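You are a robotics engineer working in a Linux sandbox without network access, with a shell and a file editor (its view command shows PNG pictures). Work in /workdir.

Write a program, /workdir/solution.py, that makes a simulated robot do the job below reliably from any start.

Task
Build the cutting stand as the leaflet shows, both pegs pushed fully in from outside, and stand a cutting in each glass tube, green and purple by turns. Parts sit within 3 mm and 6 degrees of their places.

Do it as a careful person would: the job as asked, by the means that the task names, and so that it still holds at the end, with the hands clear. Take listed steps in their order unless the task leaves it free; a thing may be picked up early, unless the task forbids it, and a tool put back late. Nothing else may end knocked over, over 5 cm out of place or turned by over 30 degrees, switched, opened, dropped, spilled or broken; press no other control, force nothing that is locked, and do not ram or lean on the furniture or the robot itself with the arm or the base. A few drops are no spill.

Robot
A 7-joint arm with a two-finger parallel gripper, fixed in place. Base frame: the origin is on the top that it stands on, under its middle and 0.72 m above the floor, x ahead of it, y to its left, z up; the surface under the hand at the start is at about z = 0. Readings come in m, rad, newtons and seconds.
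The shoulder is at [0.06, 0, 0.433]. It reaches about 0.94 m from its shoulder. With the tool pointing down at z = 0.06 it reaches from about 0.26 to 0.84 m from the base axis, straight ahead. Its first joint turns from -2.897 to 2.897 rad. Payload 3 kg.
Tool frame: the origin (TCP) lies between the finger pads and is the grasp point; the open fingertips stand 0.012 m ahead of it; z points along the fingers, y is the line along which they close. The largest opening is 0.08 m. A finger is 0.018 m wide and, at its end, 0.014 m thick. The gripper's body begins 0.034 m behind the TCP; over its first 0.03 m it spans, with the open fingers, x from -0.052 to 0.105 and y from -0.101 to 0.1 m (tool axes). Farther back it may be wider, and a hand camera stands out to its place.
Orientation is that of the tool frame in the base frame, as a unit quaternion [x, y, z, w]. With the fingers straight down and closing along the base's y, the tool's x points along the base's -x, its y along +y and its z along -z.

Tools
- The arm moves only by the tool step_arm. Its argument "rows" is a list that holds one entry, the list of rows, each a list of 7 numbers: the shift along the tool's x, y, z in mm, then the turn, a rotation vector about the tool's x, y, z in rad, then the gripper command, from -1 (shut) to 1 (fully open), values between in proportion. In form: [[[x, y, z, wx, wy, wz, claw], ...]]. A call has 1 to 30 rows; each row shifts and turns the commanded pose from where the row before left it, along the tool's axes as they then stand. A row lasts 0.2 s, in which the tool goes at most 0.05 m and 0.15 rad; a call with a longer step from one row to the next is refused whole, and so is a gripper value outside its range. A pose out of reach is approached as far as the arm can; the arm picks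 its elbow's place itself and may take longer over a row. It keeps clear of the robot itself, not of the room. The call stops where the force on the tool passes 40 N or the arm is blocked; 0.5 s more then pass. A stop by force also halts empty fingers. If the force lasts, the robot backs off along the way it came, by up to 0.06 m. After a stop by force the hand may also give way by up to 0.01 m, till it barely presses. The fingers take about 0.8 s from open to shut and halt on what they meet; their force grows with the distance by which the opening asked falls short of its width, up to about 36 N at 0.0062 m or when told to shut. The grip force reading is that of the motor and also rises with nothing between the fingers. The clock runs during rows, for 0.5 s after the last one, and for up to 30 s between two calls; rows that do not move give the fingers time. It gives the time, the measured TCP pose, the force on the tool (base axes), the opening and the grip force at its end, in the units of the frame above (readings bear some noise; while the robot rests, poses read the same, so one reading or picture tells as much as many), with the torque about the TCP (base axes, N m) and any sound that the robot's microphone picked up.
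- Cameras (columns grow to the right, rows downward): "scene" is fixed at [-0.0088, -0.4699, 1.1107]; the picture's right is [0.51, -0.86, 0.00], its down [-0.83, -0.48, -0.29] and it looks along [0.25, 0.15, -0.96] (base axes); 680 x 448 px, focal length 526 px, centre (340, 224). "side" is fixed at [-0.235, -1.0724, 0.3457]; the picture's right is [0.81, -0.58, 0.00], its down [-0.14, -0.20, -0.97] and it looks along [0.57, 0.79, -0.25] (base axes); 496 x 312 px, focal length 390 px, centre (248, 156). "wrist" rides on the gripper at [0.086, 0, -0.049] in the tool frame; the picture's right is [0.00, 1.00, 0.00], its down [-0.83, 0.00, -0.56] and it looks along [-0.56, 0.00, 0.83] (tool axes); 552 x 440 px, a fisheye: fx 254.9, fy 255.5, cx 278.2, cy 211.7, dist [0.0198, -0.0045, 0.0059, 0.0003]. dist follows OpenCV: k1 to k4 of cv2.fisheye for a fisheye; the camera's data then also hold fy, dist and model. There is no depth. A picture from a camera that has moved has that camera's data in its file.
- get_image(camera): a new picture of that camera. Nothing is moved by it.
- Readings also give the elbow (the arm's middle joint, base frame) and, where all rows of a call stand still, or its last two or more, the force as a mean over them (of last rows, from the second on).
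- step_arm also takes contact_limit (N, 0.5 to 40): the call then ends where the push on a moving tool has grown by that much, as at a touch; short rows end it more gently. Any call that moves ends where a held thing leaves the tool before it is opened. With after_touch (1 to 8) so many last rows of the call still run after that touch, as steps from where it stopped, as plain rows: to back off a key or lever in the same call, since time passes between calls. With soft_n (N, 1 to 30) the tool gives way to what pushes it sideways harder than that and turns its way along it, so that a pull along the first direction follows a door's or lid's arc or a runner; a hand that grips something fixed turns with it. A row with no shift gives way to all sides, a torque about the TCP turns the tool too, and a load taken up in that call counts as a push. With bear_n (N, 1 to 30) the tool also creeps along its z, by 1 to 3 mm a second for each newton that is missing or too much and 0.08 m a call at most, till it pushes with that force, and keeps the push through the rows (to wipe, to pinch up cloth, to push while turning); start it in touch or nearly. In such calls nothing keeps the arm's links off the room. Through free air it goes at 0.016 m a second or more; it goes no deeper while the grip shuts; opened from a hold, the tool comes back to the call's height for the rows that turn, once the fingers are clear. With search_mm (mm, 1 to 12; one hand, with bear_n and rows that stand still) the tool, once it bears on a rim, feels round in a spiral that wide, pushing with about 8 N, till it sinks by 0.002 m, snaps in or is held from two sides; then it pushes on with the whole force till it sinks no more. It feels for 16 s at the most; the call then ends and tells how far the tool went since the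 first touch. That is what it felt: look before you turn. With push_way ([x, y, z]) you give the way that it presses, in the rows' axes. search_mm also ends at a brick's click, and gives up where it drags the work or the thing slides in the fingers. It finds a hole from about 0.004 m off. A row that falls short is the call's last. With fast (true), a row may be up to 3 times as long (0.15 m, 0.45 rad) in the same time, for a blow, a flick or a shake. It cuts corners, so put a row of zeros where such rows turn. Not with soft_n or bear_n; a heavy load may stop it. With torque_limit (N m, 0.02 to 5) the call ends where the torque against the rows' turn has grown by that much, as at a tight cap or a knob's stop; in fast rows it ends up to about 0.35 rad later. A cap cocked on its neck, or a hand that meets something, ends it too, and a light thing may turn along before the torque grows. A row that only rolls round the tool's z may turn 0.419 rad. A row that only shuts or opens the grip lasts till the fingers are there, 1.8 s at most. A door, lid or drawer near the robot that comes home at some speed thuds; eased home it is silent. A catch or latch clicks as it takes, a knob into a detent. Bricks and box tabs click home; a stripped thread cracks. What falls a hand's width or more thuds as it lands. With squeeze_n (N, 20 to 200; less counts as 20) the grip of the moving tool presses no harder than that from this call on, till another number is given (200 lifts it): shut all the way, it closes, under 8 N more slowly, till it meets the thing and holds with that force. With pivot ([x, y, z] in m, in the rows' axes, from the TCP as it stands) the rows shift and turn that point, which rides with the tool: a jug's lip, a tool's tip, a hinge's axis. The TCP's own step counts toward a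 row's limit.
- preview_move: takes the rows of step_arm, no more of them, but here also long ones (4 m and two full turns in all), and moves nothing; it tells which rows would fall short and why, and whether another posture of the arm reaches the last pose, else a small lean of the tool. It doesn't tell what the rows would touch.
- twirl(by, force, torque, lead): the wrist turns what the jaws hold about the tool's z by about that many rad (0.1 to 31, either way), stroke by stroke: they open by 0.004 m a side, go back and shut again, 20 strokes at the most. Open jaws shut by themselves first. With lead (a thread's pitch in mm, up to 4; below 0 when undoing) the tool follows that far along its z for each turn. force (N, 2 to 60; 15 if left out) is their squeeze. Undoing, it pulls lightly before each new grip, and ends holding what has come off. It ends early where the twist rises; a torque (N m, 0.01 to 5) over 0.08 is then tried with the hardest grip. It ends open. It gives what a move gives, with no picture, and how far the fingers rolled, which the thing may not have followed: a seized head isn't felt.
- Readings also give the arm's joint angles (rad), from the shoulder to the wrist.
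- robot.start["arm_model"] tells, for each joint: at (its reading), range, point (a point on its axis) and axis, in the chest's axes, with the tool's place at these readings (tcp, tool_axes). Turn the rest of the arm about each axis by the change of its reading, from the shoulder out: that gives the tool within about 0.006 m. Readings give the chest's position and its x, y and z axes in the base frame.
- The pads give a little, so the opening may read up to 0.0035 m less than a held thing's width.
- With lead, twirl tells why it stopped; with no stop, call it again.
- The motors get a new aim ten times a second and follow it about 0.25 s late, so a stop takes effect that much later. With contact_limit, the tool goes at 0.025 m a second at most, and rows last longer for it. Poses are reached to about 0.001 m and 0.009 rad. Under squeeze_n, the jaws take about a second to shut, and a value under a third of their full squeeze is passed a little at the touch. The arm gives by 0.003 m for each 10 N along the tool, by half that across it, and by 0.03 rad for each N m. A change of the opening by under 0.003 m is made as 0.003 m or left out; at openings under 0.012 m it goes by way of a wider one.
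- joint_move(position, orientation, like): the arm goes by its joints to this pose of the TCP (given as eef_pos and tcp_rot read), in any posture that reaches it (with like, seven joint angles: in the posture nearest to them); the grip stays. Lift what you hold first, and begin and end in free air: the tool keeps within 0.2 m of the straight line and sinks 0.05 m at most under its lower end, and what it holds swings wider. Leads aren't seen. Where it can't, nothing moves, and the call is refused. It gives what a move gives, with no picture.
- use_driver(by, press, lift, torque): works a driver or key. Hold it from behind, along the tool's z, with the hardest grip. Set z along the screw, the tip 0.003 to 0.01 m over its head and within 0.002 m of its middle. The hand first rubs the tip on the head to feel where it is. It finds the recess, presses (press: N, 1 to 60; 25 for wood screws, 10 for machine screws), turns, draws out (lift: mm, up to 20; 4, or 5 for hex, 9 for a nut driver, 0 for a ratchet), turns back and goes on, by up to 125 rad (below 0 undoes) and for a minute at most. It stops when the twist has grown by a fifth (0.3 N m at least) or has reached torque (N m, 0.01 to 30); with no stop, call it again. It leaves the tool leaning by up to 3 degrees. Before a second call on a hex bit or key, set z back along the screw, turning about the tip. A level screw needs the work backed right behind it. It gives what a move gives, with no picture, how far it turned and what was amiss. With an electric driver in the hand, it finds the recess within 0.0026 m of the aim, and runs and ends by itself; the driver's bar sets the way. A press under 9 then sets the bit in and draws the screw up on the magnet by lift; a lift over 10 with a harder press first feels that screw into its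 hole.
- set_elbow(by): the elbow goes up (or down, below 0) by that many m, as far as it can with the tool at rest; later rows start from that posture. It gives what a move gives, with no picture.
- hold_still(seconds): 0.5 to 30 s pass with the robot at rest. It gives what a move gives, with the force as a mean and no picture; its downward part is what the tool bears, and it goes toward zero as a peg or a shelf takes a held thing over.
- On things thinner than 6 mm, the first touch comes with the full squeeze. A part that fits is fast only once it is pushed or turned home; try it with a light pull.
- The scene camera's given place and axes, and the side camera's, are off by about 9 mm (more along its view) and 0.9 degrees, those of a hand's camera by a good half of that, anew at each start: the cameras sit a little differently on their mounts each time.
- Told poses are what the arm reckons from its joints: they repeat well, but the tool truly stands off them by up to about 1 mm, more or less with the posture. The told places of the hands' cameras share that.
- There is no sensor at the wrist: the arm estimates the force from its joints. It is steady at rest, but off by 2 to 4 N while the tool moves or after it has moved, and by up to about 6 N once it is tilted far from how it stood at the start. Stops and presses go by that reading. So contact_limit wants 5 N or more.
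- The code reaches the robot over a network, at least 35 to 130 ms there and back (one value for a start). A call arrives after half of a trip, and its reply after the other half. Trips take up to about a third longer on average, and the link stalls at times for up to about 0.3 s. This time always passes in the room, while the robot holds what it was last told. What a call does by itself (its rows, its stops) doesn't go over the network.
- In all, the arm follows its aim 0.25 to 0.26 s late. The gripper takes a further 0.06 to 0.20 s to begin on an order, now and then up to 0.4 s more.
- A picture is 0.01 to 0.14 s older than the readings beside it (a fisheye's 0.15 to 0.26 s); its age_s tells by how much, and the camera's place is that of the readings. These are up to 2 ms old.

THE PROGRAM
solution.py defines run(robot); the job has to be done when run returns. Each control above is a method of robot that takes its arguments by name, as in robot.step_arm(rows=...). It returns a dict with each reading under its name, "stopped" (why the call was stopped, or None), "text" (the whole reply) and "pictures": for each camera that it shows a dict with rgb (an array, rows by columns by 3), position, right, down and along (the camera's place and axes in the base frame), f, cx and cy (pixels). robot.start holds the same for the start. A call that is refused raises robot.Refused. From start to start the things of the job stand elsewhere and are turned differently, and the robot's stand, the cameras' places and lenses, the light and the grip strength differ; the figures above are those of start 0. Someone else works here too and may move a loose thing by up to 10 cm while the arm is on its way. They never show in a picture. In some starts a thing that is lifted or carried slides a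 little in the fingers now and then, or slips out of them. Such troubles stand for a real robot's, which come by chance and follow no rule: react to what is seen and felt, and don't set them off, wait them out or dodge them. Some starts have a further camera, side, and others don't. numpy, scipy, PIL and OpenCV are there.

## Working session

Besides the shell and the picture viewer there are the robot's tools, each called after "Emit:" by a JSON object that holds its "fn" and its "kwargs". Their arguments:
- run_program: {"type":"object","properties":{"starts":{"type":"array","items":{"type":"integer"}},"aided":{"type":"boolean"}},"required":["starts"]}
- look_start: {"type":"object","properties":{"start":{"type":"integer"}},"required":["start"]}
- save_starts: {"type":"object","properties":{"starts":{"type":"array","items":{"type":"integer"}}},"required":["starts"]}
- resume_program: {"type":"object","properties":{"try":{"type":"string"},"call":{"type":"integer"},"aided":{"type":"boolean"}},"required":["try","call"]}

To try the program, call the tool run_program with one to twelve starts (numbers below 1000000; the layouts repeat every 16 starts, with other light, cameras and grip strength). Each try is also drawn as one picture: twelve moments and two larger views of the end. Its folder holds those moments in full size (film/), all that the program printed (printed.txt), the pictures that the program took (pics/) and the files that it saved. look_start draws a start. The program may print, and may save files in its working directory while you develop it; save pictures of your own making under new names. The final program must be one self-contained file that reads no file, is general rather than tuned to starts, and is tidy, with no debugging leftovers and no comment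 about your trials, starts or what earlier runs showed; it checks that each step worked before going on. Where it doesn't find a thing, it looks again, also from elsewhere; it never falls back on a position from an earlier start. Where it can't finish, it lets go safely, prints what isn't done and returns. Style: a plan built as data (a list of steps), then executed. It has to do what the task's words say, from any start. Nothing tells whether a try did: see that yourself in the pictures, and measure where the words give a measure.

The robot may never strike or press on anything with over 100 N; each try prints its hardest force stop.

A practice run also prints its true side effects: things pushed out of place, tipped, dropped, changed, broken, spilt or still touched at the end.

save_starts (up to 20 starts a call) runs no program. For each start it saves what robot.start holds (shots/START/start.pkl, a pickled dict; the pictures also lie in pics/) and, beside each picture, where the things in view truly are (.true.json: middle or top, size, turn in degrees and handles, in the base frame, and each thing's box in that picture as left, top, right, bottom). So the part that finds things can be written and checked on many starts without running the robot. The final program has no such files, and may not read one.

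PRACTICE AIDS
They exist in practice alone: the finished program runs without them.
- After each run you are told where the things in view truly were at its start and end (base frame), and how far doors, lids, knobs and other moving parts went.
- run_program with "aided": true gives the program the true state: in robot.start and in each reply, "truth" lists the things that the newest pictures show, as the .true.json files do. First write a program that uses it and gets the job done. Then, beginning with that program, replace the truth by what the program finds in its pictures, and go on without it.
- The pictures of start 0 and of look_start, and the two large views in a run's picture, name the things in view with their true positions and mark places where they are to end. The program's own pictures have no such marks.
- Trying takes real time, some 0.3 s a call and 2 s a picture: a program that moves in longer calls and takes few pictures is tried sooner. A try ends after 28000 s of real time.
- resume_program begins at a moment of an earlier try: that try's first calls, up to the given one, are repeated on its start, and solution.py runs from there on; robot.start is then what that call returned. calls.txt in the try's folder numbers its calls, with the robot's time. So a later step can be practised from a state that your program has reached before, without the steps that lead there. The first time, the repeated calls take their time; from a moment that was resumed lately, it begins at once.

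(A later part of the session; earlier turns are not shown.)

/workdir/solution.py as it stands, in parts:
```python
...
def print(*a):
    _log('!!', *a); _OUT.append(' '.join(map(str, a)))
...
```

```bash
cd /workdir && for r in 040 041 042 043 044 045 046 047 048 049 050 052; do echo "== $r"; if grep -q "def trial" runs/${r}_*/solution.py; then sed -n '/^N *=/,$p;' runs/${r}_*/solution.py | head -14 | cut -c1-200; else tail -8 runs/${r}_*/solution.py | cut -c1-200; fi; cat runs/${r}_*/printed.txt | cut -c1-300 | head -7; done
```

```text
== 040
        r=robot.step_arm(rows=[[[*d,0,0,0,2*op/0.08-1]]*n],**k)
        print(op,d,k,r['time_s'],r['width'],r['grasp_force'],r['force'],r['stopped'])
    j(0.002,1,squeeze_n=200)
    r=robot.hold_still(seconds=1); print(r['width'],r['grasp_force'])
    j(0.002,1)
    j(0.002,1)
    j(0.002,3)
    j(0.002,10,(0,0,-4))
0.002 (0, 0, 0) {'squeeze_n': 200} 716.4 0.0022 39.9 [-0.5, 0.4, 2.8] None
0.0016 38.7
0.002 (0, 0, 0) {} 718.4 0.0016 38.6 [-0.9, -0.4, 1.2] stopped in row 1: the held thing left the tool; the commanded pose is now the measured one
0.002 (0, 0, 0) {} 719.2 0.0014 38.2 [-0.9, -0.4, 1.2] None
0.002 (0, 0, 0) {} 720.4 0.0014 37.9 [-0.8, -0.4, 1.3] None
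0.002 (0, 0, -4) {} 722.9 0.0014 37.1 [-0.6, -0.6, 0.8] None
== 041
def run(robot):
    def j(op,n=3,d=(0,0,0),**k):
        r=robot.step_arm(rows=[[[*d,0,0,0,2*op/0.08-1]]*n],**k)
        print(op,d,k,r['time_s'],r['width'],r['grasp_force'],r['force'],r['stopped'])
    j(0.010,10,(0,0,-5))
    j(0.002,1,squeeze_n=200)
    r=robot.hold_still(seconds=1); print(r['width'],r['grasp_force'])
    j(0.002,1)
0.01 (0, 0, -5) {} 717.4 0.0094 0.0 [-0.1, -0.6, 1.0] None
0.002 (0, 0, 0) {'squeeze_n': 200} 718.8 0.0027 0.1 [-0.2, -0.6, 1.1] None
0.0027 0.0
0.002 (0, 0, 0) {} 721.1 0.0027 0.0 [-0.1, -0.6, 1.1] None
== 042
                first=0.0 if k<2 else rng.uniform(0.013,0.04)
                j(first,1); j(via,1)
                a=j(via,3,(0,0,15))
                b=j(target,1,squeeze_n=200)
                j(0.012,1)
                j(0.012,3,(0,0,-15))
                out.append(f"{a[0]*1e3:.1f}>{b[0]*1e3:.1f}/{b[1]:.0f}")
            print(target,via,' '.join(out))
0.002 0.01 10.1>2.7/43 10.1>2.5/42 9.2>3.4/7 10.4>2.2/40 10.1>2.9/2 10.4>2.2/43 10.1>3.4/6 10.4>3.1/4 10.3>3.2/4 10.3>2.0/43 9.7>3.1/6 10.1>2.7/3 9.7>3.1/6 10.3>2.7/4 9.7>3.1/7 10.1>2.7/3 9.9>3.1/5 10.1>3.1/4 10.1>1.8/43 9.5>3.1/5 10.1>3.1/5 10.1>2.7/4
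0.002 0.016 16.0>3.1/5 16.0>3.1/5 16.0>2.3/2 16.7>3.1/6 16.0>3.1/5 16.0>2.9/3 15.8>3.1/5 16.0>3.1/5 16.0>2.9/3 15.8>3.1/5 16.0>1.4/43 16.4>2.5/4 15.7>3.1/8 16.0>3.1/4 17.1>1.4/43 16.4>2.5/2 15.7>2.9/6 15.8>2.9/6 15.8>2.9/4 15.8>3.1/5 15.8>3.1/5 16.0>3.1/4
0.003 0.01 10.1>3.1/4 10.1>3.1/4 10.1>3.1/4 9.9>4.0/0 9.7>3.8/0 9.7>2.9/3 9.7>2.9/3 9.7>2.9/2 9.7>2.9/3 9.7>2.9/2 9.7>2.9/3 9.7>2.9/3 9.7>2.9/3 9.5>3.4/1 10.4>3.2/2 10.3>3.2/3 10.3>3.1/3 10.1>3.1/4 10.1>3.1/4 10.1>3.1/4 10.1>4.0/0 9.9>3.8/0
0.003 0.016 16.0>3.1/4 16.0>3.1/5 16.0>3.1/4 15.1>3.1/4 14.9>3.1/4 16.0>4.0/0 16.0>4.0/0 15.8>3.8/0 15.8>3.8/0 15.7>2.9/3 15.8>2.9/4 15.8>4.0/0 15.8>3.8/0 15.8>3.1/4 16.0>3.1/4 16.0>3.1/3 16.0>4.0/0 15.8>3.8/0 15.8>2.0/43 15.7>2.9/3 15.8>3.8/0 15.8>3.1/2
== 043
        s=j(0.010,3,to-at); at=to
        out=[]
        for k in range(14):
            w=j(rng.uniform(0.009,0.012),1)
            b=j(0.002,1,squeeze_n=200)
            out.append(f"{w[0]*1e3:.1f}>{b[0]*1e3:.1f}/{b[1]:.0f}")
        j(0.010,1)
        print(a,down,s[2:],' '.join(out))
0 2 ([0.1119, 0.8034, 0.0229], [-1.2, -0.8, 4.0]) 11.0>2.5/42 9.4>3.2/7 8.6>3.4/10 8.8>2.7/43 11.3>3.1/9 12.1>3.2/6 10.3>2.9/10 11.2>2.0/43 11.0>3.1/6 12.1>2.9/4 11.0>3.2/5 8.5>3.1/3 11.2>2.9/3 10.1>2.5/3
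0 3.5 ([0.112, 0.8034, 0.0212], [-1.0, -1.2, 1.5]) 11.5>3.2/9 10.3>1.8/43 11.9>3.1/6 11.2>1.6/43 9.4>2.0/43 9.7>2.9/7 9.9>3.1/6 10.1>1.6/43 11.7>2.9/7 11.0>3.1/5 11.0>3.1/5 10.1>1.6/44 11.7>3.1/7 12.1>3.1/5
12 3 ([0.1037, 0.813, 0.0207], [-0.7, -0.8, 0.5]) 11.2>1.6/43 11.5>3.1/7 11.0>3.2/5 10.3>2.0/43 9.2>2.5/3 11.7>3.1/7 11.0>2.9/4 9.7>2.9/5 10.8>2.9/5 11.9>2.9/5 11.9>3.1/5 9.9>2.9/5 11.0>3.1/5 9.9>3.1/5
12 1.5 ([0.1031, 0.8132, 0.0226], [-0.4, -0.6, 0.6]) 9.9>2.7/4 9.5>2.5/6 10.6>2.5/6 11.5>2.5/6 9.2>2.2/3 10.4>2.5/6 9.2>2.5/4 11.5>2.5/6 11.5>2.5/6 9.2>2.5/3 11.7>2.7/6 9.5>2.5/7 9.2>2.5/3 9.4>2.5/5
12 0 ([0.1027, 0.8131, 0.0231], [-0.5, -0.6, 0.8]) 9.4>2.7/4 11.9>2.7/4 9.4>2.7/7 9.4>2.9/4 9.5>2.5/6 9.2>2.5/4 9.4>2.9/4 10.8>2.7/5 9.5>2.7/5 10.8>2.7/5 9.4>2.7/5 11.7>2.7/6 9.4>2.7/5 9.4>2.9/4
0 0 ([0.1102, 0.8036, 0.0239], [-0.5, -0.7, 1.7]) 10.4>3.1/9 12.1>1.6/43 10.6>2.9/7 11.9>3.1/5 10.1>2.9/4 9.7>2.7/6 10.6>2.7/6 11.7>2.7/6 11.7>2.7/6 10.6>2.7/6 11.7>2.7/6 10.6>2.5/5 10.6>2.7/6 11.5>2.7/6
0 -1 ([0.1104, 0.8041, 0.025], [-0.7, -0.9, 1.2]) 9.4>2.7/4 10.6>2.7/5 10.6>2.7/5 11.7>2.7/6 9.4>2.7/3 11.7>2.7/5 11.7>2.7/6 11.5>2.7/7 9.4>2.7/4 11.7>2.7/6 11.7>2.7/6 11.7>2.7/6 9.4>2.7/4 11.7>2.7/5
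== 044
        s=j(0.010,3,to-at); at=to
        out=[]
        for k in range(20):
            w=j(rng.uniform(0.009,0.012),1)
            b=j(0.002,1,squeeze_n=200)
            out.append(f"{w[0]*1e3:.1f}>{b[0]*1e3:.1f}/{b[1]:.0f}({b[4]-w[4]:.1f})")
        j(0.010,1)
        print(a,down,s[2:4],' '.join(out))
24 0 ([0.1271, 0.8223, 0.0244], [-1.8, -4.2, 7.3]) 11.0>3.8/8(0.9) 8.8>3.8/8(1.0) 9.2>2.0/43(2.0) 9.7>3.1/7(1.0) 11.0>3.2/6(1.2) 12.1>3.4/6(0.9) 10.1>1.6/43(1.3) 11.3>2.0/0(1.1) 11.0>1.6/0(1.0) 11.5>3.1/0(1.0) 10.8>1.6/0(0.9) 9.2>2.3/0(1.0) 11.2>2.3/0(1.0) 8.6>1.3/0(0.9) 11.3>2.5/0(1.0) 9.2>2.2/0(1.
12 0 ([0.1208, 0.8133, 0.0245], [-0.4, 0.3, 1.4]) 10.3>2.3/0(0.9) 8.6>1.4/0(1.0) 11.3>2.9/0(1.0) 10.8>1.6/0(0.9) 10.6>1.3/0(1.0) 10.3>2.5/0(1.0) 11.5>1.1/0(0.9) 12.1>2.2/0(1.0) 11.2>2.3/0(1.1) 11.3>2.7/0(1.0) 10.6>1.4/0(0.8) 10.4>2.9/0(0.9) 9.7>1.6/0(1.0) 11.5>1.3/0(1.2) 10.3>2.5/0(0.9) 9.0>2.0/0(1.
6 0 ([0.1163, 0.8085, 0.0254], [0.2, 0.5, 0.3]) 9.7>1.4/0(0.9) 10.4>2.9/0(1.0) 11.0>1.6/0(1.0) 9.5>3.1/0(0.9) 9.9>2.0/0(1.0) 11.9>1.8/0(0.9) 9.5>1.1/0(1.0) 11.2>2.3/0(1.0) 8.5>3.1/0(1.3) 12.1>2.0/0(1.0) 11.0>2.0/0(1.0) 9.9>1.8/0(0.9) 11.9>1.6/0(1.0) 9.4>2.7/0(1.0) 9.4>2.5/0(0.9) 9.2>2.3/0(1.0) 10.4>
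0 0 ([0.1123, 0.8033, 0.0255], [0.3, 0.3, -0.2]) 10.4>2.9/0(1.0) 9.7>1.6/0(0.9) 9.4>2.9/0(1.0) 10.8>1.4/0(1.0) 9.2>2.2/0(0.9) 11.2>2.2/0(1.0) 10.3>2.3/0(1.2) 11.3>2.9/0(1.0) 9.7>1.3/0(1.0) 8.6>1.4/0(0.9) 10.4>2.9/0(1.0) 11.9>1.6/0(0.9) 10.6>1.3/0(1.0) 12.2>2.3/0(1.0) 10.3>2.7/0(1.1) 10.6>1.3/0(1.0) 
== 045
        s=j(via*1e-3,3,to-at); at=to
        out=[]
        for k in range(24):
            w=j((via+rng.uniform(-1,1))*1e-3,3)
            b=j(0.002,3,squeeze_n=200)
            out.append(f"{b[0]*1e3:.1f}/{b[1]:.0f}({b[4]-w[4]:.1f})"+'*'*bool(b[5]))
        j(0.010,1)
        print(via,down,s[2:4],' '.join(out))
16 0 ([0.4669, 0.2677, 0.0233], [-0.6, -1.1, 1.2]) 3.4/10(1.6) 3.4/10(1.8) 3.8/11(1.4) 3.8/10(1.4) 3.8/11(1.3) 3.4/10(1.9) 3.4/7(2.2) 1.6/42(2.5)* 2.7/7(1.4) 2.7/6(1.6) 2.7/6(1.3) 2.9/6(1.4) 2.9/6(1.3) 2.9/5(1.4) 2.9/5(1.4) 2.9/4(1.3) 2.9/5(1.4) 2.9/5(1.4) 2.9/5(1.3) 2.9/6(1.4) 2.7/6(1.4) 2.9/6(1.4)
10 0 ([0.4667, 0.2672, 0.0245], [-0.6, -0.8, 0.5]) 2.7/7(1.4) 2.9/3(1.1)* 2.0/43(1.1)* 2.9/4(1.4) 2.9/5(1.4) 2.9/6(1.4) 3.1/6(1.3) 1.6/43(1.3)* 1.6/43(1.3)* 3.1/8(1.4) 3.6/7(1.4) 2.7/3(1.1)* 3.1/8(1.4) 3.2/6(1.4) 1.6/42(1.1)* 3.1/5(1.3) 1.4/43(1.2)* 2.9/5(1.4) 2.9/8(1.4) 3.1/7(1.3) 3.6/6(1.4) 3.2/9(
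10 -1.5 ([0.4658, 0.2659, 0.026], [0.0, -0.6, 1.3]) 3.1/5(1.4) 1.4/43(1.2)* 1.4/43(1.2)* 2.9/5(1.4) 2.9/6(1.6) 2.9/6(1.4) 2.7/7(1.4) 1.4/43(1.4)* 1.3/43(2.3) 2.3/5(2.1) 2.5/5(1.4) 2.5/4(1.0)* 2.3/3(1.1)* 2.5/5(1.1)* 2.3/4(1.1)* 2.3/6(1.6) 2.5/5(1.4) 2.5/5(1.5) 3.1/4(1.4) 2.9/4(1.3) 2.5/6(1.3) 2.7/4(
10 -3 ([0.4652, 0.2645, 0.0273], [-0.4, -0.9, 1.6]) 2.5/4(1.8) 2.3/6(1.4) 2.5/4(1.6) 2.3/2(1.1)* 2.3/6(1.4) 2.5/3(1.9) 2.7/7(1.4) 2.9/4(1.6) 2.9/5(1.4) 2.7/5(1.4) 2.5/3(1.2)* 2.7/5(1.4) 1.3/42(1.6)* 2.5/3(1.0)* 2.5/6(1.4) 2.5/4(1.6) 2.2/2(1.0)* 2.5/3(1.8) 2.5/6(1.4) 2.5/6(1.4) 2.9/3(1.3) 2.5/4(1.4) 
== 046
N=120
def trial(j,rng,k):
    w=j((rng.choice([10,16])+rng.uniform(-1,1))*1e-3,3)
    return w,j(0.003,3,squeeze_n=200)
120 4.1/6 4.1/8 4.0/8 3.4/6* 4.0/8 3.2/6* 4.1/6 4.0/8 4.0/1* 4.0/7 4.0/0* 3.8/8 3.4/6* 4.0/1* 4.1/1* 4.1/1* 4.1/0* 4.0/7 3.2/5* 4.1/5 3.8/7 4.1/1* 4.0/8 4.0/1* 3.8/8 4.0/0* 3.8/7 3.2/6* 4.1/1* 3.4/6* 4.1/5 3.8/7 3.2/5* 4.1/5 3.8/7 4.1/1* 3.8/7 4.1/1* 3.6/1* 3.6/0* 3.6/1* 3.8/1* 2.9/2 3.4/6 3.8/4 3.6
== 047
N=40
def trial(j,rng,k):
    j([rng.choice([10,16])+rng.uniform(-1,1)]*3)
    w=j([6.5]*3)
    return w,j([2]*3)
24 6.8>3.4/10(2.1) 6.8>3.4/10(2.1) 6.8>3.8/11(1.8) 7.4>3.8/11(1.5) 6.8>3.8/10(1.6) 7.4>3.8/11(1.5) 7.4>3.8/11(1.5) 7.0>3.4/10(1.7) 7.0>3.4/10(2.0) 5.8>4.0/11(1.8) 6.8>3.8/10(1.6) 7.4>3.4/9(1.8) 7.0>3.4/10(2.0) 6.8>3.8/11(1.9) 7.2>3.4/10(2.0) 6.8>3.8/12(1.3) 7.4>3.4/10(1.9) 6.8>3.2/10(2.2) 6.7>3.4/9(
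== 048
N=60
def trial(j,rng,k):
    w=j([10+rng.uniform(-1,1)]*3)
    return w,j([2.5]*3)
1 9.4>2.0/39(1.7)*
== 049
N=60
def trial(j,rng,k):
    w=j([10+rng.uniform(-1,1)]*3)
    return w,j([1.4]*3)
1 9.4>2.2/43(1.8)
== 050
        print(op,d,k,r['time_s'],r['width'],r['grasp_force'],r['force'],r['stopped'])
    j(0.002,1,(0,0,0.1))
    r=robot.hold_still(seconds=0.5); print(r['time_s'],r['width'],r['grasp_force'])
    r=robot.hold_still(seconds=0.5); print(r['time_s'],r['width'],r['grasp_force'])
    j(0.002,1,(0,0,-0.1))
    j(0.002,1,(0,0,-0.1))
    j(0.002,3)
    j(0.002,10,(0,0,-4))
0.002 (0, 0, 0.1) {} 716.4 0.0022 40.2 [-0.5, 0.4, 2.8] None
717.5 0.0018 39.7
718.5 0.0016 38.5
0.002 (0, 0, -0.1) {} 719.0 0.0016 38.3 [-0.8, -0.4, 1.2] stopped in row 1: the held thing left the tool; the commanded pose is now the measured one
0.002 (0, 0, -0.1) {} 719.8 0.0014 37.9 [-0.9, -0.4, 1.3] None
0.002 (0, 0, 0) {} 720.9 0.0014 37.8 [-0.8, -0.4, 1.3] None
0.002 (0, 0, -4) {} 723.5 0.0014 37.4 [-0.2, -0.4, 0.7] None
== 052
N=40
def trial(j,rng,k):
    via=(10,16)[k%4==3]
    j([10]*3); j([10]*2,(0,0,15)); j([0]); j([via]); w=j([via]*3,(0,0,-15))
    return w,j([2.9]*3)
40 10.1>3.8/8(1.3) 10.1>3.8/7(1.4) 10.1>3.8/7(1.4) 16.0>3.8/8(1.4) 10.1>3.8/7(1.4) 10.1>3.8/7(1.4) 10.1>3.8/8(1.4) 16.0>3.8/8(1.3) 10.1>3.8/8(1.3) 9.9>3.2/6(1.2)* 10.1>3.8/7(1.4) 16.0>3.8/7(1.4) 10.1>3.8/8(1.4) 10.1>3.6/8(1.3) 10.1>3.8/7(1.3) 15.8>4.0/1(1.1)* 10.1>3.8/8(1.3) 10.1>3.6/8(1.3) 10.1>3.8
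```

```bash
cd /workdir && for r in $(ls -d runs/0[0-3]* | awk -F_ '!s[$1]++'); do echo "$r $(grep -h 'CLASPS = \|squeeze_n\|SQUEEZE' $r/solution.py | head -2 | tr '\n' ' ' | cut -c1-190)"; done; grep -h "width 0.00[0-6]" runs/0[0-3]*/log.txt | awk '$5>10{print $3,$5}' | sort -k2 -n | tr '\n' ';' | cut -c1-1500
```

```text
runs/002_start0 
runs/003_start7 
runs/004_start0 
runs/005_start0         self._send(np.zeros((3, 6)), **({"squeeze_n": squeeze} if squeeze else {})) 
runs/006_start1         self._send(np.zeros((3, 6)), **({"squeeze_n": squeeze} if squeeze else {})) 
runs/007_start10         self._send(np.zeros((3, 6)), **({"squeeze_n": squeeze} if squeeze else {})) 
runs/008_start14         self._send(np.zeros((3, 6)), **({"squeeze_n": squeeze} if squeeze else {})) 
runs/009_start14         self._send(np.zeros((3, 6)), **({"squeeze_n": squeeze} if squeeze else {})) 
runs/010_start14         self._send(np.zeros((3, 6)), **({"squeeze_n": squeeze} if squeeze else {})) 
runs/011_start14         self._send(np.zeros((3, 6)), **({"squeeze_n": squeeze} if squeeze else {})) 
runs/012_start14         self._send(np.zeros((3, 6)), **({"squeeze_n": squeeze} if squeeze else {})) 
runs/013_start4         self._send(np.zeros((3, 6)), **({"squeeze_n": squeeze} if squeeze else {})) SQUEEZE = {"tube": 25, "cutting": 20}                   # N; other parts get the full grip 
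runs/014_start9         self._send(np.zeros((3, 6)), **({"squeeze_n": squeeze} if squeeze else {})) SQUEEZE = {"tube": 25, "cutting": 20}                   # N; other parts get the full grip 
runs/015_start12         self._send(np.zeros((3, 6)), **({"squeeze_n": squeeze} if squeeze else {})) SQUEEZE = {"tube": 25, "cutting": 20}                   # N; other parts get the full grip 
runs/016_start14         self._send(np.zeros((3, 6)), **({"squeeze_n": squeeze} if squeeze else {})) SQUEEZE = {"tube": 25, "cutting": 20}                   # N; other parts get the full grip 
runs/017_start1         self._send(np.zeros((3, 6)), **({"squeeze_n": squeeze} if squeeze else {})) SQUEEZE = {"tube": 25, "cutting": 20}                   # N; other parts get the full grip 
runs/018_start0         self._send(np.zeros((3, 6)), **({"squeeze_n": squeeze} if squeeze else {})) SQUEEZE = {"tube": 25, "cutting": 20}                   # N; other parts get the full grip 
runs/019_start8         self._send(np.zeros((3, 6)), **({"squeeze_n": squeeze} if squeeze else {})) SQUEEZE = {"tube": 25, "cutting": 20}                   # N; other parts get the full grip 
runs/020_start9         self._send(np.zeros((3, 6)), **({"squeeze_n": squeeze} if squeeze else {})) SQUEEZE = {"tube": 25, "cutting": 20}                   # N; other parts get the full grip 
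runs/021_start1         self._send(np.zeros((3, 6)), **({"squeeze_n": squeeze} if squeeze else {})) SQUEEZE = {"tube": 25, "cutting": 20}                   # N; other parts get the full grip 
runs/022_start1         self._send(np.zeros((3, 6)), **({"squeeze_n": squeeze} if squeeze else {})) SQUEEZE = {"tube": 25, "cutting": 20}                   # N; other parts get the full grip 
runs/023_start17         self._send(np.zeros((3, 6)), **({"squeeze_n": squeeze} if squeeze else {})) SQUEEZE = {"tube": 25, "cutting": 20}                   # N; other parts get the full grip 
runs/024_start0         self._send(np.zeros((3, 6)), **({"squeeze_n": squeeze} if squeeze else {})) CLASPS = collections.defaultdict(lambda: (0.0, 200), tube=(0.0, 25), cutting=(0.002, 200)) 
runs/025_start13         self._send(np.zeros((3, 6)), **({"squeeze_n": squeeze} if squeeze else {})) CLASPS = collections.defaultdict(lambda: (0.0, 200), tube=(0.0, 25), cutting=(0.002, 200)) 
runs/026_start13         self._send(np.zeros((3, 6)), **({"squeeze_n": squeeze} if squeeze else {})) CLASPS = collections.defaultdict(lambda: (0.0, 200), tube=(0.0, 25), cutting=(0.002, 200)) 
runs/027_start0         self._send(np.zeros((3, 6)), **({"squeeze_n": squeeze} if squeeze else {})) CLASPS = collections.defaultdict(lambda: (0.0, 200), tube=(0.0, 25), cutting=(0.002, 200)) 
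runs/028_start0         self._send(np.zeros((3, 6)), **({"squeeze_n": squeeze} if squeeze else {})) CLASPS = collections.defaultdict(lambda: (0.0, 200), tube=(0.0, 25), cutting=(0.002, 200)) 
runs/029_start2         self._send(np.zeros((3, 6)), **({"squeeze_n": squeeze} if squeeze else {})) CLASPS = collections.defaultdict(lambda: (0.0, 200), tube=(0.0, 25), cutting=(0.002, 200)) 
runs/030_start18         self._send(np.zeros((3, 6)), **({"squeeze_n": squeeze} if squeeze else {})) CLASPS = collections.defaultdict(lambda: (0.0, 200), tube=(0.0, 25), cutting=(0.002, 200)) 
runs/031_start16         self._send(np.zeros((3, 6)), **({"squeeze_n": squeeze} if squeeze else {})) CLASPS = collections.defaultdict(lambda: (0.0, 200), tube=(0.0, 25), cutting=(0.002, 200)) 
runs/032_start19         self._send(np.zeros((3, 6)), **({"squeeze_n": squeeze} if squeeze else {})) CLASPS = collections.defaultdict(lambda: (0.0, 200), tube=(0.0, 25), cutting=(0.002, 200)) 
runs/033_start43         self._send(np.zeros((3, 6)), **({"squeeze_n": squeeze} if squeeze else {})) CLASPS = collections.defaultdict(lambda: (0.0, 200), tube=(0.0, 25), cutting=(0.002, 200)) 
runs/034_start43         self._send(np.zeros((3, 6)), **({"squeeze_n": squeeze} if squeeze else {})) CLASPS = collections.defaultdict(lambda: (0.0, 200), tube=(0.0, 25), cutting=(0.002, 200)) 
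runs/035_start10009         self._send(np.zeros((3, 6)), **({"squeeze_n": squeeze} if squeeze else {})) CLASPS = collections.defaultdict(lambda: (0.0, 200), tube=(0.0, 25), cutting=(0.002, 200)) 
runs/036_start3014     j(0.002,squeeze_n=200) 
runs/037_start3014     j(0.002,squeeze_n=20) 
runs/038_start3014 
runs/039_start3014                 j(first); a=j(via); b=j(target,squeeze_n=200) 
0.0035 10.1;0.0038 10.1;0.0041 10.1;0.0035 10.2;0.0036 10.2;0.0036 10.2;0.0036 10.2;0.0037 10.3;0.0033 10.4;0.0042 10.4;0.0042 10.4;0.0037 10.5;0.0035 10.6;0.0041 10.6;0.0043 10.6;0.0036 10.7;0.0035 10.8;0.0038 10.8;0.0041 10.8;0.0038 10.9;0.0039 10.9;0.0034 11.1;0.0036 11.1;0.0042 11.2;0.0035 11.3;0.0039 11.3;0.0042 11.3;0.004 11.4;0.0041 11.4;0.0039 11.5;0.0038 11.6;0.0036 11.8;0.0038 11.8;0.0038 11.9;0.0035 12.0;0.0038 12.0;0.004 12.1;0.0041 12.2;0.0039 12.3;0.0034 12.6;0.0036 12.7;0.0036 12.7;0.0036 12.8;0.0035 12.9;0.0037 13.1;0.0034 13.3;0.0034 13.3;0.0036 13.7;0.0038 14.8;0.0036 16.5;0.0031 19.1;0.0031 19.9;0.003 20.8;0.0031 20.8;0.0026 20.9;0.0028 20.9;0.0026 21.0;0.0034 21.0;0.0028 21.2;0.0032 21.3;0.0029 21.5;0.0029 21.5;0.0031 21.6;0.0021 21.7;0.0026 21.9;0.0036 22.0;0.0036 22.1;0.0031 22.4;0.0032 22.6;0.0036 22.7;0.0024 22.8;0.0032 22.8;0.0028 22.9;0.0032 22.9;0.0032 23.0;0.0032 23.0;0.0032 23.0;0.0032 23.2;0.0032 23.2;0.0024 23.4;0.0022 40.6;
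```

```bash
cd /workdir && for r in 036 037 038 039; do echo "== $r"; tail -14 runs/${r}_*/solution.py | cut -c1-160; cat runs/${r}_*/printed.txt | cut -c1-400 | head -10; done; ls -d runs/01[3-9]* runs/02[0-3]* | tr '\n' ' '; for r in runs/01[3-9]* runs/02[0-3]*; do echo -n "$r: "; grep -h "width 0.00[0-6]" $r/log.txt | awk '{printf "%s/%s ", $3*1000, $5}'; echo; done | grep /2
```

```text
== 036
import numpy as np
def run(robot):
    def j(op,n=3,**k):
        r=robot.step_arm(rows=[[[0,0,0,0,0,0,2*op/0.08-1]]*n],**k)
        print(op,k,r['time_s'],r['width'],r['grasp_force'],r['force'],r['stopped'],r['text'][-300:] if r['stopped'] else '')
    print(robot.start['eef_pos'],robot.start['width'])
    j(0.002,squeeze_n=200)
    j(0.002)
    j(0.002)
    robot.get_image(camera='wrist')
[0.112, 0.8035, 0.0235] 0.0094
0.002 {'squeeze_n': 200} 716.8 0.0022 40.6 [-0.8, -0.4, 1.3] stopped in row 3: the held thing left the tool; the commanded pose is now the measured one 459, 0.483, 1.431]
elbow: [0.167, 0.303, 0.3741]
joints allow a turn about the tool's z of: [0.698, -5.061]
chest position: [-0.0, 0.0001, 0.433]
chest axes: [[1.0, 0.0, 0.0], [0.0, 1.0, 0.0], [0.0, 0.0, 1.0]]
stopped in row 3: the held thing left the tool; the commanded pose is now the measured one
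0.002 {} 718.0 0.0016 39.1 [-0.9, -0.4, 1.2] None 
0.002 {} 719.2 0.0014 37.9 [-0.8, -0.4, 1.2] None 
== 037
import numpy as np
def run(robot):
    def j(op,n=3,d=(0,0,0),**k):
        r=robot.step_arm(rows=[[[*d,0,0,0,2*op/0.08-1]]*n],**k)
        print(op,d,k,r['time_s'],r['width'],r['grasp_force'],r['force'],r['stopped'])
    j(0.002,squeeze_n=20)
    j(0.002)
    j(0.002)
    j(0.002,10,(0,0,-4))
    robot.get_image(camera='wrist')
0.002 (0, 0, 0) {'squeeze_n': 20} 716.8 0.0022 40.6 [-0.8, -0.4, 1.3] stopped in row 3: the held thing left the tool; the commanded pose is now the measured one
0.002 (0, 0, 0) {} 718.0 0.0016 39.1 [-0.9, -0.4, 1.2] None
0.002 (0, 0, 0) {} 719.2 0.0014 37.9 [-0.8, -0.4, 1.2] None
0.002 (0, 0, -4) {} 721.7 0.0014 37.5 [-0.9, -0.1, 1.0] None
== 038
        print(op,d,k,r['time_s'],r['width'],r['grasp_force'],r['force'],r['stopped'])
    j(0.016)
    j(0.002)
    j(0.002)
    j(0.016)
    j(0.010)
    j(0.003)
    j(0.003)
    j(0.010)
    j(0.004)
    j(0.004)
    j(0.010)
    j(0.0025)
    j(0.0025)
0.016 (0, 0, 0) {} 716.6 0.016 0.0 [-1.7, 1.3, 3.3] None
0.002 (0, 0, 0) {} 718.5 0.0032 6.6 [-0.9, -0.4, 1.0] None
0.002 (0, 0, 0) {} 719.6 0.0034 7.9 [-0.8, -0.4, 1.0] None
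0.016 (0, 0, 0) {} 721.0 0.016 0.0 [-2.7, 0.7, 2.6] None
0.01 (0, 0, 0) {} 722.4 0.0101 0.0 [-1.2, -0.3, 1.2] None
0.003 (0, 0, 0) {} 723.7 0.0038 7.0 [-1.0, -0.4, 1.7] None
0.003 (0, 0, 0) {} 724.9 0.0038 6.5 [-1.0, -0.5, 1.6] None
0.01 (0, 0, 0) {} 726.3 0.0094 0.0 [-1.2, -0.4, 1.2] None
0.004 (0, 0, 0) {} 728.1 0.0041 4.0 [-1.2, -0.5, 1.4] stopped in row 3: the held thing left the tool; the commanded pose is now the measured one
0.004 (0, 0, 0) {} 729.2 0.004 3.8 [-1.3, -0.6, 1.4] None
== 039
import numpy as np
def run(robot):
    def j(op,n=3,d=(0,0,0),**k):
        r=robot.step_arm(rows=[[[*d,0,0,0,2*op/0.08-1]]*n],**k)
        return r['width'],r['grasp_force']
    j(0.010,10,(0,0,-5))
    for target in (0.002,0.0025,0.003,0.0035):
        for via in (0.010,0.012,0.016):
            out=[]
            for first in (0.08,0.04,0.016,0.0,0.016,0.003,0.0385):
                j(first); a=j(via); b=j(target,squeeze_n=200)
                out.append(f"{a[0]*1e3:.1f}>{b[0]*1e3:.1f}/{b[1]:.0f}")
            print(target,via,' '.join(out))
0.002 0.01 10.4>3.1/0 10.1>2.0/0 9.7>1.6/0 10.1>2.0/0 10.1>2.0/0 10.1>2.0/0 10.1>2.0/0
0.002 0.012 11.5>1.3/0 12.2>2.3/0 12.4>2.9/0 12.1>2.0/0 12.1>2.0/0 12.1>2.0/0 12.1>2.0/0
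0.002 0.016 16.2>2.5/0 16.6>2.9/0 15.8>1.8/0 16.0>2.0/0 16.0>2.0/0 16.0>2.0/0 16.0>2.0/0
0.0025 0.01 10.4>3.1/0 10.1>2.0/0 9.7>1.6/0 10.1>2.0/0 10.1>2.0/0 10.1>2.0/0 10.1>2.0/0
0.0025 0.012 11.9>2.0/0 11.9>1.6/0 11.7>3.4/0 12.1>2.0/0 12.1>2.0/0 12.1>2.0/0 12.1>2.0/0
0.0025 0.016 15.8>2.0/0 15.8>1.6/0 15.7>3.4/0 16.0>2.0/0 16.0>2.0/0 16.0>2.0/0 16.0>2.0/0
0.003 0.01 9.2>2.3/0 10.4>2.9/0 9.7>3.4/0 10.1>2.0/0 10.1>2.0/0 10.1>2.0/0 10.1>2.0/0
0.003 0.012 11.5>3.1/0 12.1>2.2/0 12.1>2.2/0 12.1>2.0/0 12.1>2.0/0 12.1>2.0/0 12.1>2.0/0
0.003 0.016 16.2>2.5/0 16.6>3.1/0 16.0>2.0/0 16.0>2.0/0 16.0>2.0/0 16.0>2.0/0 16.0>2.0/0
0.0035 0.01 10.4>3.1/0 10.1>4.0/0 9.7>3.8/0 10.1>4.0/0 10.1>4.0/0 10.1>4.0/0 10.1>4.0/0
runs/013_start4 runs/013_start5 runs/013_start7 runs/013_start9 runs/014_start9 runs/015_start12 runs/015_start14 runs/015_start4 runs/015_start9 runs/016_start14 runs/016_start20 runs/016_start25 runs/016_start30 runs/016_start9 runs/017_start1 runs/017_start12 runs/017_start14 runs/017_start4 runs/017_start5 runs/017_start7 runs/017_start9 runs/018_start0 runs/018_start12 runs/018_start4 runs/018_start8 runs/018_start9 runs/019_start8 runs/020_start9 runs/021_start1 runs/021_start12 runs/021_start5 runs/021_start9 runs/022_start1 runs/022_start12 runs/022_start5 runs/023_start17 runs/023_start21 runs/023_start9 runs/015_start14: 3.1/20.8 2.6/21.9 3.1/19.1 2.9/21.5 3.1/22.4 3.1/21.6 3.1/19.9 2.6/20.9 2.1/21.7 2.9/21.5 
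runs/015_start9: 3.2/23.0 3.6/22.1 2.4/22.8 3.2/22.6 3.2/23.0 3.2/22.8 3.2/23.2 
runs/018_start12: 2.8/20.9 3.4/21.0 3/20.8 3.6/16.5 2.6/21.0 2.8/21.2 3.2/21.3 
runs/018_start9: 3.2/23.0 2.8/22.9 3.6/22.0 2.4/23.4 3.2/22.9 3.2/23.2 3.6/22.7 grep: runs/013_start4/log.txt: No such file or directory
grep: runs/013_start5/log.txt: No such file or directory
grep: runs/013_start7/log.txt: No such file or directory
grep: runs/013_start9/log.txt: No such file or directory
grep: runs/014_start9/log.txt: No such file or directory
```

```bash
cd /workdir && cat > xq.py <<'E'
import numpy as np
def run(robot):
    print(robot.start['eef_pos'],robot.start['width'],robot.start['time_s'])
    def j(op,n=3,d=(0,0,0),**k):
        r=robot.step_arm(rows=[[[*d,0,0,0,2*op/80-1]]*n],**k)
        print(op,n,d,r['time_s'],r['width'],r['grasp_force'],r['force'],(r['stopped'] or '')[:40])
        return r
    trial(j,robot)
E
cat xq.py > solution.py; cat >> solution.py <<'E'
def trial(j,robot):
    j(2.7,squeeze_n=200)
    j(2.7)
    robot.get_image(camera='wrist')
E
sed -n 598,606p runs/054_start20011/calls.txt
```

```text
598 1067.0 s joint_move
599 1068.8 s joint_move
600 1070.2 s step_arm
601 1070.2 s get_image
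602 1073.7 s step_arm
603 1075.5 s step_arm
604 1077.0 s step_arm
605 1079.8 s step_arm
606 1082.8 s step_arm
```

Emit:
{"fn": "resume_program", "kwargs": {"try": "054_start20011", "call": 603}}

```text
start 20011: the program ran to its end; ended at 1077 s after 3 calls; force stops 0; side effects: cs cutting3 broken; cs cutting3 is still touched; picture: runs/055_start20011/film.png
truly, at the start (base frame, m): cutting stand base middle [0.319, 0.381, 0.011], turned 86.0 degrees; stand end middle [0.198, 0.142, 0.067], turned 85.0 degrees; cross peg middle [0.394, 0.122, 0.015], turned -66.0 degrees; stand end middle [0.278, 0.134, 0.067], turned 85.0 degrees; cross peg middle [0.35, 0.126, 0.015], turned -66.0 degrees; lower rail middle [0.274, 0.044, 0.02], turned 175.0 degrees; top rail middle [0.266, -0.043, 0.02], turned 175.0 degrees; glass tube middle [0.336, 0.591, 0.066], turned 92.0 degrees; mint cutting middle [0.219, 0.587, 0.086], turned 92.0 degrees; glass tube middle [0.334, 0.641, 0.066], turned 92.0 degrees; inch plant cutting middle [0.214, 0.736, 0.086], turned 92.0 degrees; glass tube middle [0.332, 0.691, 0.066], turned 92.0 degrees; mint cutting middle [0.217, 0.637, 0.086], turned 92.0 degrees; glass tube middle [0.331, 0.741, 0.066], turned 92.0 degrees; inch plant cutting middle [0.291, 0.772, 0.012], turned 177.0 degrees; glass tube middle [0.329, 0.791, 0.066], turned 92.0 degrees
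truly, at the end (base frame, m): cutting stand base middle [0.309, 0.36, 0.011], turned 103.0 degrees; stand end middle [0.337, 0.246, 0.063], turned 103.0 degrees; cross peg middle [0.337, 0.243, 0.106], turned -78.0 degrees; stand end middle [0.282, 0.475, 0.063], turned 104.0 degrees; cross peg middle [0.281, 0.479, 0.106], turned 115.0 degrees; lower rail middle [0.309, 0.361, 0.051], turned -77.0 degrees; top rail middle [0.309, 0.361, 0.093], turned -77.0 degrees; glass tube middle [0.301, 0.4, 0.075], turned -17.0 degrees; mint cutting middle [0.292, 0.435, 0.102], turned -94.0 degrees; glass tube middle [0.291, 0.439, 0.075], turned -11.0 degrees; inch plant cutting middle [0.297, 0.402, 0.102], turned 124.0 degrees; glass tube middle [0.309, 0.361, 0.075], turned -62.0 degrees; mint cutting middle [0.309, 0.363, 0.102], turned -164.0 degrees; glass tube middle [0.319, 0.322, 0.075], turned 164.0 degrees; inch plant cutting middle [0.248, 0.761, 0.013], turned 165.0 degrees; glass tube middle [0.327, 0.283, 0.075], turned -46.0 degrees
[0.2381, 0.7079, 0.0216] 0.0099 1074.2
2.7 3 (0, 0, 0) 1075.7 0.0025 30.9 [-1.8, 0.7, -0.1] stopped in row 3: the held thing left th
2.7 3 (0, 0, 0) 1076.8 0.0022 29.7 [-0.3, 0.3, 0.7]
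```

```bash
cd /workdir && cat xq.py > solution.py; cat >> solution.py <<'E'
def trial(j,robot):
    j(4.3,squeeze_n=200)
    j(4.3)
    j(10)
    j(4.3)
    j(3.0)
    j(3.0)
    j(10)
    j(2.7)
    j(2.7)
    j(4.3)
    j(2.7)
    j(2.7)
E
```

```text
(no output)
```

Emit:
{"fn": "resume_program", "kwargs": {"try": "054_start20011", "call": 603}}

```text
start 20011: the program ran to its end; ended at 1091 s after 12 calls; force stops 0; side effects: cs cutting3 is still touched; picture: runs/056_start20011/film.png
truly, at the start (base frame, m): cutting stand base middle [0.319, 0.381, 0.011], turned 86.0 degrees; stand end middle [0.198, 0.142, 0.067], turned 85.0 degrees; cross peg middle [0.394, 0.122, 0.015], turned -66.0 degrees; stand end middle [0.278, 0.134, 0.067], turned 85.0 degrees; cross peg middle [0.35, 0.126, 0.015], turned -66.0 degrees; lower rail middle [0.274, 0.044, 0.02], turned 175.0 degrees; top rail middle [0.266, -0.043, 0.02], turned 175.0 degrees; glass tube middle [0.336, 0.591, 0.066], turned 92.0 degrees; mint cutting middle [0.219, 0.587, 0.086], turned 92.0 degrees; glass tube middle [0.334, 0.641, 0.066], turned 92.0 degrees; inch plant cutting middle [0.214, 0.736, 0.086], turned 92.0 degrees; glass tube middle [0.332, 0.691, 0.066], turned 92.0 degrees; mint cutting middle [0.217, 0.637, 0.086], turned 92.0 degrees; glass tube middle [0.331, 0.741, 0.066], turned 92.0 degrees; inch plant cutting middle [0.291, 0.772, 0.012], turned 177.0 degrees; glass tube middle [0.329, 0.791, 0.066], turned 92.0 degrees
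truly, at the end (base frame, m): cutting stand base middle [0.309, 0.36, 0.011], turned 103.0 degrees; stand end middle [0.337, 0.246, 0.063], turned 103.0 degrees; cross peg middle [0.337, 0.243, 0.106], turned -78.0 degrees; stand end middle [0.282, 0.475, 0.063], turned 104.0 degrees; cross peg middle [0.281, 0.479, 0.106], turned 115.0 degrees; lower rail middle [0.309, 0.361, 0.051], turned -77.0 degrees; top rail middle [0.309, 0.361, 0.093], turned -77.0 degrees; glass tube middle [0.301, 0.4, 0.075], turned -17.0 degrees; mint cutting middle [0.292, 0.435, 0.102], turned -94.0 degrees; glass tube middle [0.291, 0.439, 0.075], turned -11.0 degrees; inch plant cutting middle [0.297, 0.402, 0.102], turned 124.0 degrees; glass tube middle [0.309, 0.361, 0.075], turned -62.0 degrees; mint cutting middle [0.309, 0.363, 0.102], turned -164.0 degrees; glass tube middle [0.319, 0.322, 0.075], turned 164.0 degrees; inch plant cutting middle [0.249, 0.759, 0.012], turned 166.0 degrees; glass tube middle [0.327, 0.283, 0.075], turned -46.0 degrees
[0.2381, 0.7079, 0.0216] 0.0099 1074.2
4.3 3 (0, 0, 0) 1075.5 0.005 4.0 [-0.9, 0.4, 1.4] 
4.3 3 (0, 0, 0) 1076.7 0.0049 3.4 [-0.7, 0.3, 1.3] 
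10 3 (0, 0, 0) 1078.0 0.0097 0.0 [-0.3, 0.3, 1.1] 
4.3 3 (0, 0, 0) 1080.1 0.0045 3.2 [-0.7, 1.0, 1.4] 
3.0 3 (0, 0, 0) 1081.0 0.0041 1.9 [-1.0, 0.7, 0.8] stopped in row 2: the held thing left th
3.0 3 (0, 0, 0) 1082.8 0.0029 33.6 [-1.3, 0.4, 1.6] 
10 3 (0, 0, 0) 1084.0 0.0092 0.1 [-0.3, 1.0, 1.3] 
2.7 3 (0, 0, 0) 1085.3 0.004 6.1 [-0.8, 1.2, 1.4] 
2.7 3 (0, 0, 0) 1086.5 0.0038 5.6 [-0.7, 1.1, 1.3] 
4.3 3 (0, 0, 0) 1087.7 0.0041 2.5 [-0.3, 0.9, 1.4] 
2.7 3 (0, 0, 0) 1089.6 0.0029 33.0 [-0.1, 1.0, 1.3] 
2.7 3 (0, 0, 0) 1090.8 0.0038 4.6 [-0.2, 0.9, 1.3]
```

```bash
cd /workdir && cat xq.py > solution.py; cat >> solution.py <<'E'
def trial(j,robot):
    j(2.7,3,squeeze_n=200)
    j(10,1)
    j(10,10,(0,0,-3))
E
```

```text
(no output)
```

Emit:
{"fn": "resume_program", "kwargs": {"try": "054_start20011", "call": 603}}

```text
start 20011: the program ran to its end; ended at 1079 s after 3 calls; force stops 0; side effects: cs cutting3 broken; picture: runs/057_start20011/film.png
truly, at the start (base frame, m): cutting stand base middle [0.319, 0.381, 0.011], turned 86.0 degrees; stand end middle [0.198, 0.142, 0.067], turned 85.0 degrees; cross peg middle [0.394, 0.122, 0.015], turned -66.0 degrees; stand end middle [0.278, 0.134, 0.067], turned 85.0 degrees; cross peg middle [0.35, 0.126, 0.015], turned -66.0 degrees; lower rail middle [0.274, 0.044, 0.02], turned 175.0 degrees; top rail middle [0.266, -0.043, 0.02], turned 175.0 degrees; glass tube middle [0.336, 0.591, 0.066], turned 92.0 degrees; mint cutting middle [0.219, 0.587, 0.086], turned 92.0 degrees; glass tube middle [0.334, 0.641, 0.066], turned 92.0 degrees; inch plant cutting middle [0.214, 0.736, 0.086], turned 92.0 degrees; glass tube middle [0.332, 0.691, 0.066], turned 92.0 degrees; mint cutting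 middle [0.217, 0.637, 0.086], turned 92.0 degrees; glass tube middle [0.331, 0.741, 0.066], turned 92.0 degrees; inch plant cutting middle [0.291, 0.772, 0.012], turned 177.0 degrees; glass tube middle [0.329, 0.791, 0.066], turned 92.0 degrees
truly, at the end (base frame, m): cutting stand base middle [0.309, 0.36, 0.011], turned 103.0 degrees; stand end middle [0.337, 0.246, 0.063], turned 103.0 degrees; cross peg middle [0.337, 0.243, 0.106], turned -78.0 degrees; stand end middle [0.282, 0.475, 0.063], turned 104.0 degrees; cross peg middle [0.281, 0.479, 0.106], turned 115.0 degrees; lower rail middle [0.309, 0.361, 0.051], turned -77.0 degrees; top rail middle [0.309, 0.361, 0.093], turned -77.0 degrees; glass tube middle [0.301, 0.4, 0.075], turned -17.0 degrees; mint cutting middle [0.292, 0.435, 0.102], turned -94.0 degrees; glass tube middle [0.291, 0.439, 0.075], turned -11.0 degrees; inch plant cutting middle [0.297, 0.402, 0.102], turned 124.0 degrees; glass tube middle [0.309, 0.361, 0.075], turned -62.0 degrees; mint cutting middle [0.309, 0.363, 0.102], turned -164.0 degrees; glass tube middle [0.319, 0.322, 0.075], turned 164.0 degrees; inch plant cutting middle [0.247, 0.76, 0.012], turned 166.0 degrees; glass tube middle [0.327, 0.283, 0.075], turned -46.0 degrees
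[0.2381, 0.7079, 0.0216] 0.0099 1074.2
2.7 3 (0, 0, 0) 1075.7 0.0025 30.9 [-1.8, 0.7, -0.1] stopped in row 3: the held thing left th
10 1 (0, 0, 0) 1076.6 0.0104 0.0 [0.0, 0.2, 0.4] 
10 10 (0, 0, -3) 1079.2 0.0104 0.1 [-0.8, -0.3, 0.0]
```

```bash
cd /workdir && cat > solution.py <<'E'
import numpy as np
def run(robot):
    def j(op,n=3,d=(0,0,0),**k):
        r=robot.step_arm(rows=[[[*d,0,0,0,2*op/80-1]]*n],**k)
        return round(r['width']*1e3,1)
    j(10,10,(0,0,-3))
    for seq in ([0,16,13.5,9,3.7],[0,16,13.5,11,3.7],[0,14,16.5,11,3.7],[0,12,14.5,11,3.7],[0,12,14.5,9,3.7],[0,11,3.7],[0,9,3.7],[0,10,11,3.7],[0,10,9,3.7],[0,3,11,3.7],[0,2,11,3.7],[0,1.6,11,3.7],[0,10,3.7],[0,10,3.2],[0,10,5,3],[0,10,6,3],[0,16,6,3.4],[0,20,11,3.7],[0,40,11,3.7],[0,80,11,3.7],[0,80,10,3.7]):
        print(seq,[[j(op) for op in seq][1:] for _ in range(2)])
E
```

```text
(no output)
```

Emit:
{"fn": "resume_program", "kwargs": {"try": "054_start20011", "call": 603}}

```text
start 20011: the program ran to its end; ended at 1329 s after 171 calls; force stops 0; side effects: none; picture: runs/058_start20011/film.png
truly, at the start (base frame, m): cutting stand base middle [0.319, 0.381, 0.011], turned 86.0 degrees; stand end middle [0.198, 0.142, 0.067], turned 85.0 degrees; cross peg middle [0.394, 0.122, 0.015], turned -66.0 degrees; stand end middle [0.278, 0.134, 0.067], turned 85.0 degrees; cross peg middle [0.35, 0.126, 0.015], turned -66.0 degrees; lower rail middle [0.274, 0.044, 0.02], turned 175.0 degrees; top rail middle [0.266, -0.043, 0.02], turned 175.0 degrees; glass tube middle [0.336, 0.591, 0.066], turned 92.0 degrees; mint cutting middle [0.219, 0.587, 0.086], turned 92.0 degrees; glass tube middle [0.334, 0.641, 0.066], turned 92.0 degrees; inch plant cutting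 middle [0.214, 0.736, 0.086], turned 92.0 degrees; glass tube middle [0.332, 0.691, 0.066], turned 92.0 degrees; mint cutting middle [0.217, 0.637, 0.086], turned 92.0 degrees; glass tube middle [0.331, 0.741, 0.066], turned 92.0 degrees; inch plant cutting middle [0.291, 0.772, 0.012], turned 177.0 degrees; glass tube middle [0.329, 0.791, 0.066], turned 92.0 degrees
truly, at the end (base frame, m): cutting stand base middle [0.309, 0.36, 0.011], turned 103.0 degrees; stand end middle [0.337, 0.246, 0.063], turned 103.0 degrees; cross peg middle [0.337, 0.243, 0.106], turned -78.0 degrees; stand end middle [0.282, 0.475, 0.063], turned 104.0 degrees; cross peg middle [0.281, 0.479, 0.106], turned 115.0 degrees; lower rail middle [0.309, 0.361, 0.051], turned -77.0 degrees; top rail middle [0.309, 0.361, 0.093], turned -77.0 degrees; glass tube middle [0.301, 0.4, 0.075], turned -17.0 degrees; mint cutting middle [0.292, 0.435, 0.102], turned -94.0 degrees; glass tube middle [0.291, 0.439, 0.075], turned -11.0 degrees; inch plant cutting middle [0.297, 0.402, 0.102], turned 124.0 degrees; glass tube middle [0.309, 0.361, 0.075], turned -62.0 degrees; mint cutting middle [0.309, 0.363, 0.102], turned -164.0 degrees; glass tube middle [0.319, 0.322, 0.075], turned 164.0 degrees; inch plant cutting middle [0.244, 0.762, 0.012], turned 171.0 degrees; glass tube middle [0.327, 0.283, 0.075], turned -46.0 degrees
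[0, 16, 13.5, 9, 3.7] [[16.0, 13.0, 7.9, 4.0], [16.0, 13.0, 7.9, 4.0]]
[0, 16, 13.5, 11, 3.7] [[16.0, 13.0, 10.8, 3.8], [16.0, 13.0, 11.2, 4.1]]
[0, 14, 16.5, 11, 3.7] [[14.0, 16.9, 11.0, 4.0], [14.0, 16.9, 11.0, 4.0]]
[0, 12, 14.5, 11, 3.7] [[12.1, 14.9, 11.0, 4.0], [12.1, 14.9, 11.0, 4.0]]
[0, 12, 14.5, 9, 3.7] [[12.1, 14.9, 7.9, 4.0], [12.1, 14.9, 7.9, 4.0]]
[0, 11, 3.7] [[11.0, 4.0], [11.0, 4.0]]
[0, 9, 3.7] [[10.1, 4.0], [10.1, 4.0]]
[0, 10, 11, 3.7] [[10.1, 11.0, 4.0], [10.1, 11.0, 4.0]]
[0, 10, 9, 3.7] [[10.1, 10.1, 4.0], [10.1, 10.1, 4.0]]
[0, 3, 11, 3.7] [[2.0, 11.0, 4.0], [2.0, 11.0, 4.0]]
[0, 2, 11, 3.7] [[2.0, 11.0, 4.0], [2.0, 11.0, 4.0]]
[0, 1.6, 11, 3.7] [[2.0, 11.0, 4.0], [2.0, 11.0, 4.0]]
[0, 10, 3.7] [[10.1, 4.0], [10.1, 4.0]]
[0, 10, 3.2] [[10.1, 4.0], [10.1, 4.0]]
[0, 10, 5, 3] [[10.1, 5.8, 2.7], [10.1, 4.0, 4.0]]
[0, 10, 6, 3] [[10.1, 5.8, 2.5], [10.1, 5.9, 4.0]]
[0, 16, 6, 3.4] [[16.0, 5.9, 3.8], [16.0, 5.9, 4.0]]
[0, 20, 11, 3.7] [[20.0, 11.0, 4.0], [20.0, 11.0, 4.0]]
[0, 40, 11, 3.7] [[40.0, 11.0, 4.0], [40.0, 11.0, 4.0]]
[0, 80, 11, 3.7] [[60.1, 11.2, 4.3], [59.9, 11.0, 4.0]]
[0, 80, 10, 3.7] [[59.2, 10.4, 2.9], [59.2, 10.4, 2.9]]
```

```bash
cd /workdir && cat > xr.py <<'E'
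import numpy as np
from scipy.spatial.transform import Rotation
def run(robot):
    R0=Rotation.from_quat(robot.start['tcp_rot']).as_matrix()
    at=np.zeros(3); yaw=[0.0]
    def j(op,n=3,to=None,turn=None,**k):
        d=np.zeros(3); w=0
        if to is not None:
            d=Rotation.from_rotvec([0,0,-yaw[0]]).apply(np.array(to)-at)/n; at[:]=to
        if turn is not None:
            w=(turn-yaw[0])/n; yaw[0]=turn
        r=robot.step_arm(rows=[[[*d.tolist(),0,0,w,2*op/80-1]]*n],**k)
        return r
    def s(r): return f"{r['width']*1e3:.1f}/{r['grasp_force']:.0f}"+'*'*bool(r['stopped'])
    def again(p,turn=None,via=10):
        j(10,1); j(10,2,at-[0,0,15]); j(0,1); j(via,1)
        if turn is not None: j(via,1,turn=turn)
        j(via,1,np.array(p)-[0,0,15]); return j(via,4,p)
    rng=np.random.default_rng(SEED)
    for k in range(N):
        p=np.array([0,rng.uniform(-1.1,1.1),rng.uniform(-0.5,2.5)]); t=rng.uniform(-0.08,0.08)
        r=again(p,t)
        print(k,p[1:].round(1),round(t,2),'Fz',r['force'][2],trial(j,s,again,p,k))
E
cat xr.py > solution.py; cat >> solution.py <<'E'
N,SEED=45,1
def trial(j,s,again,p,k):
    if k%3==0: return 'A '+s(j(2.7))
    if k%3==1: return 'E '+s(j(2.7,1))
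    b=j(4.3); again(p); return 'D '+s(b)+' '+s(j(2.7))
E
```

```text
(no output)
```

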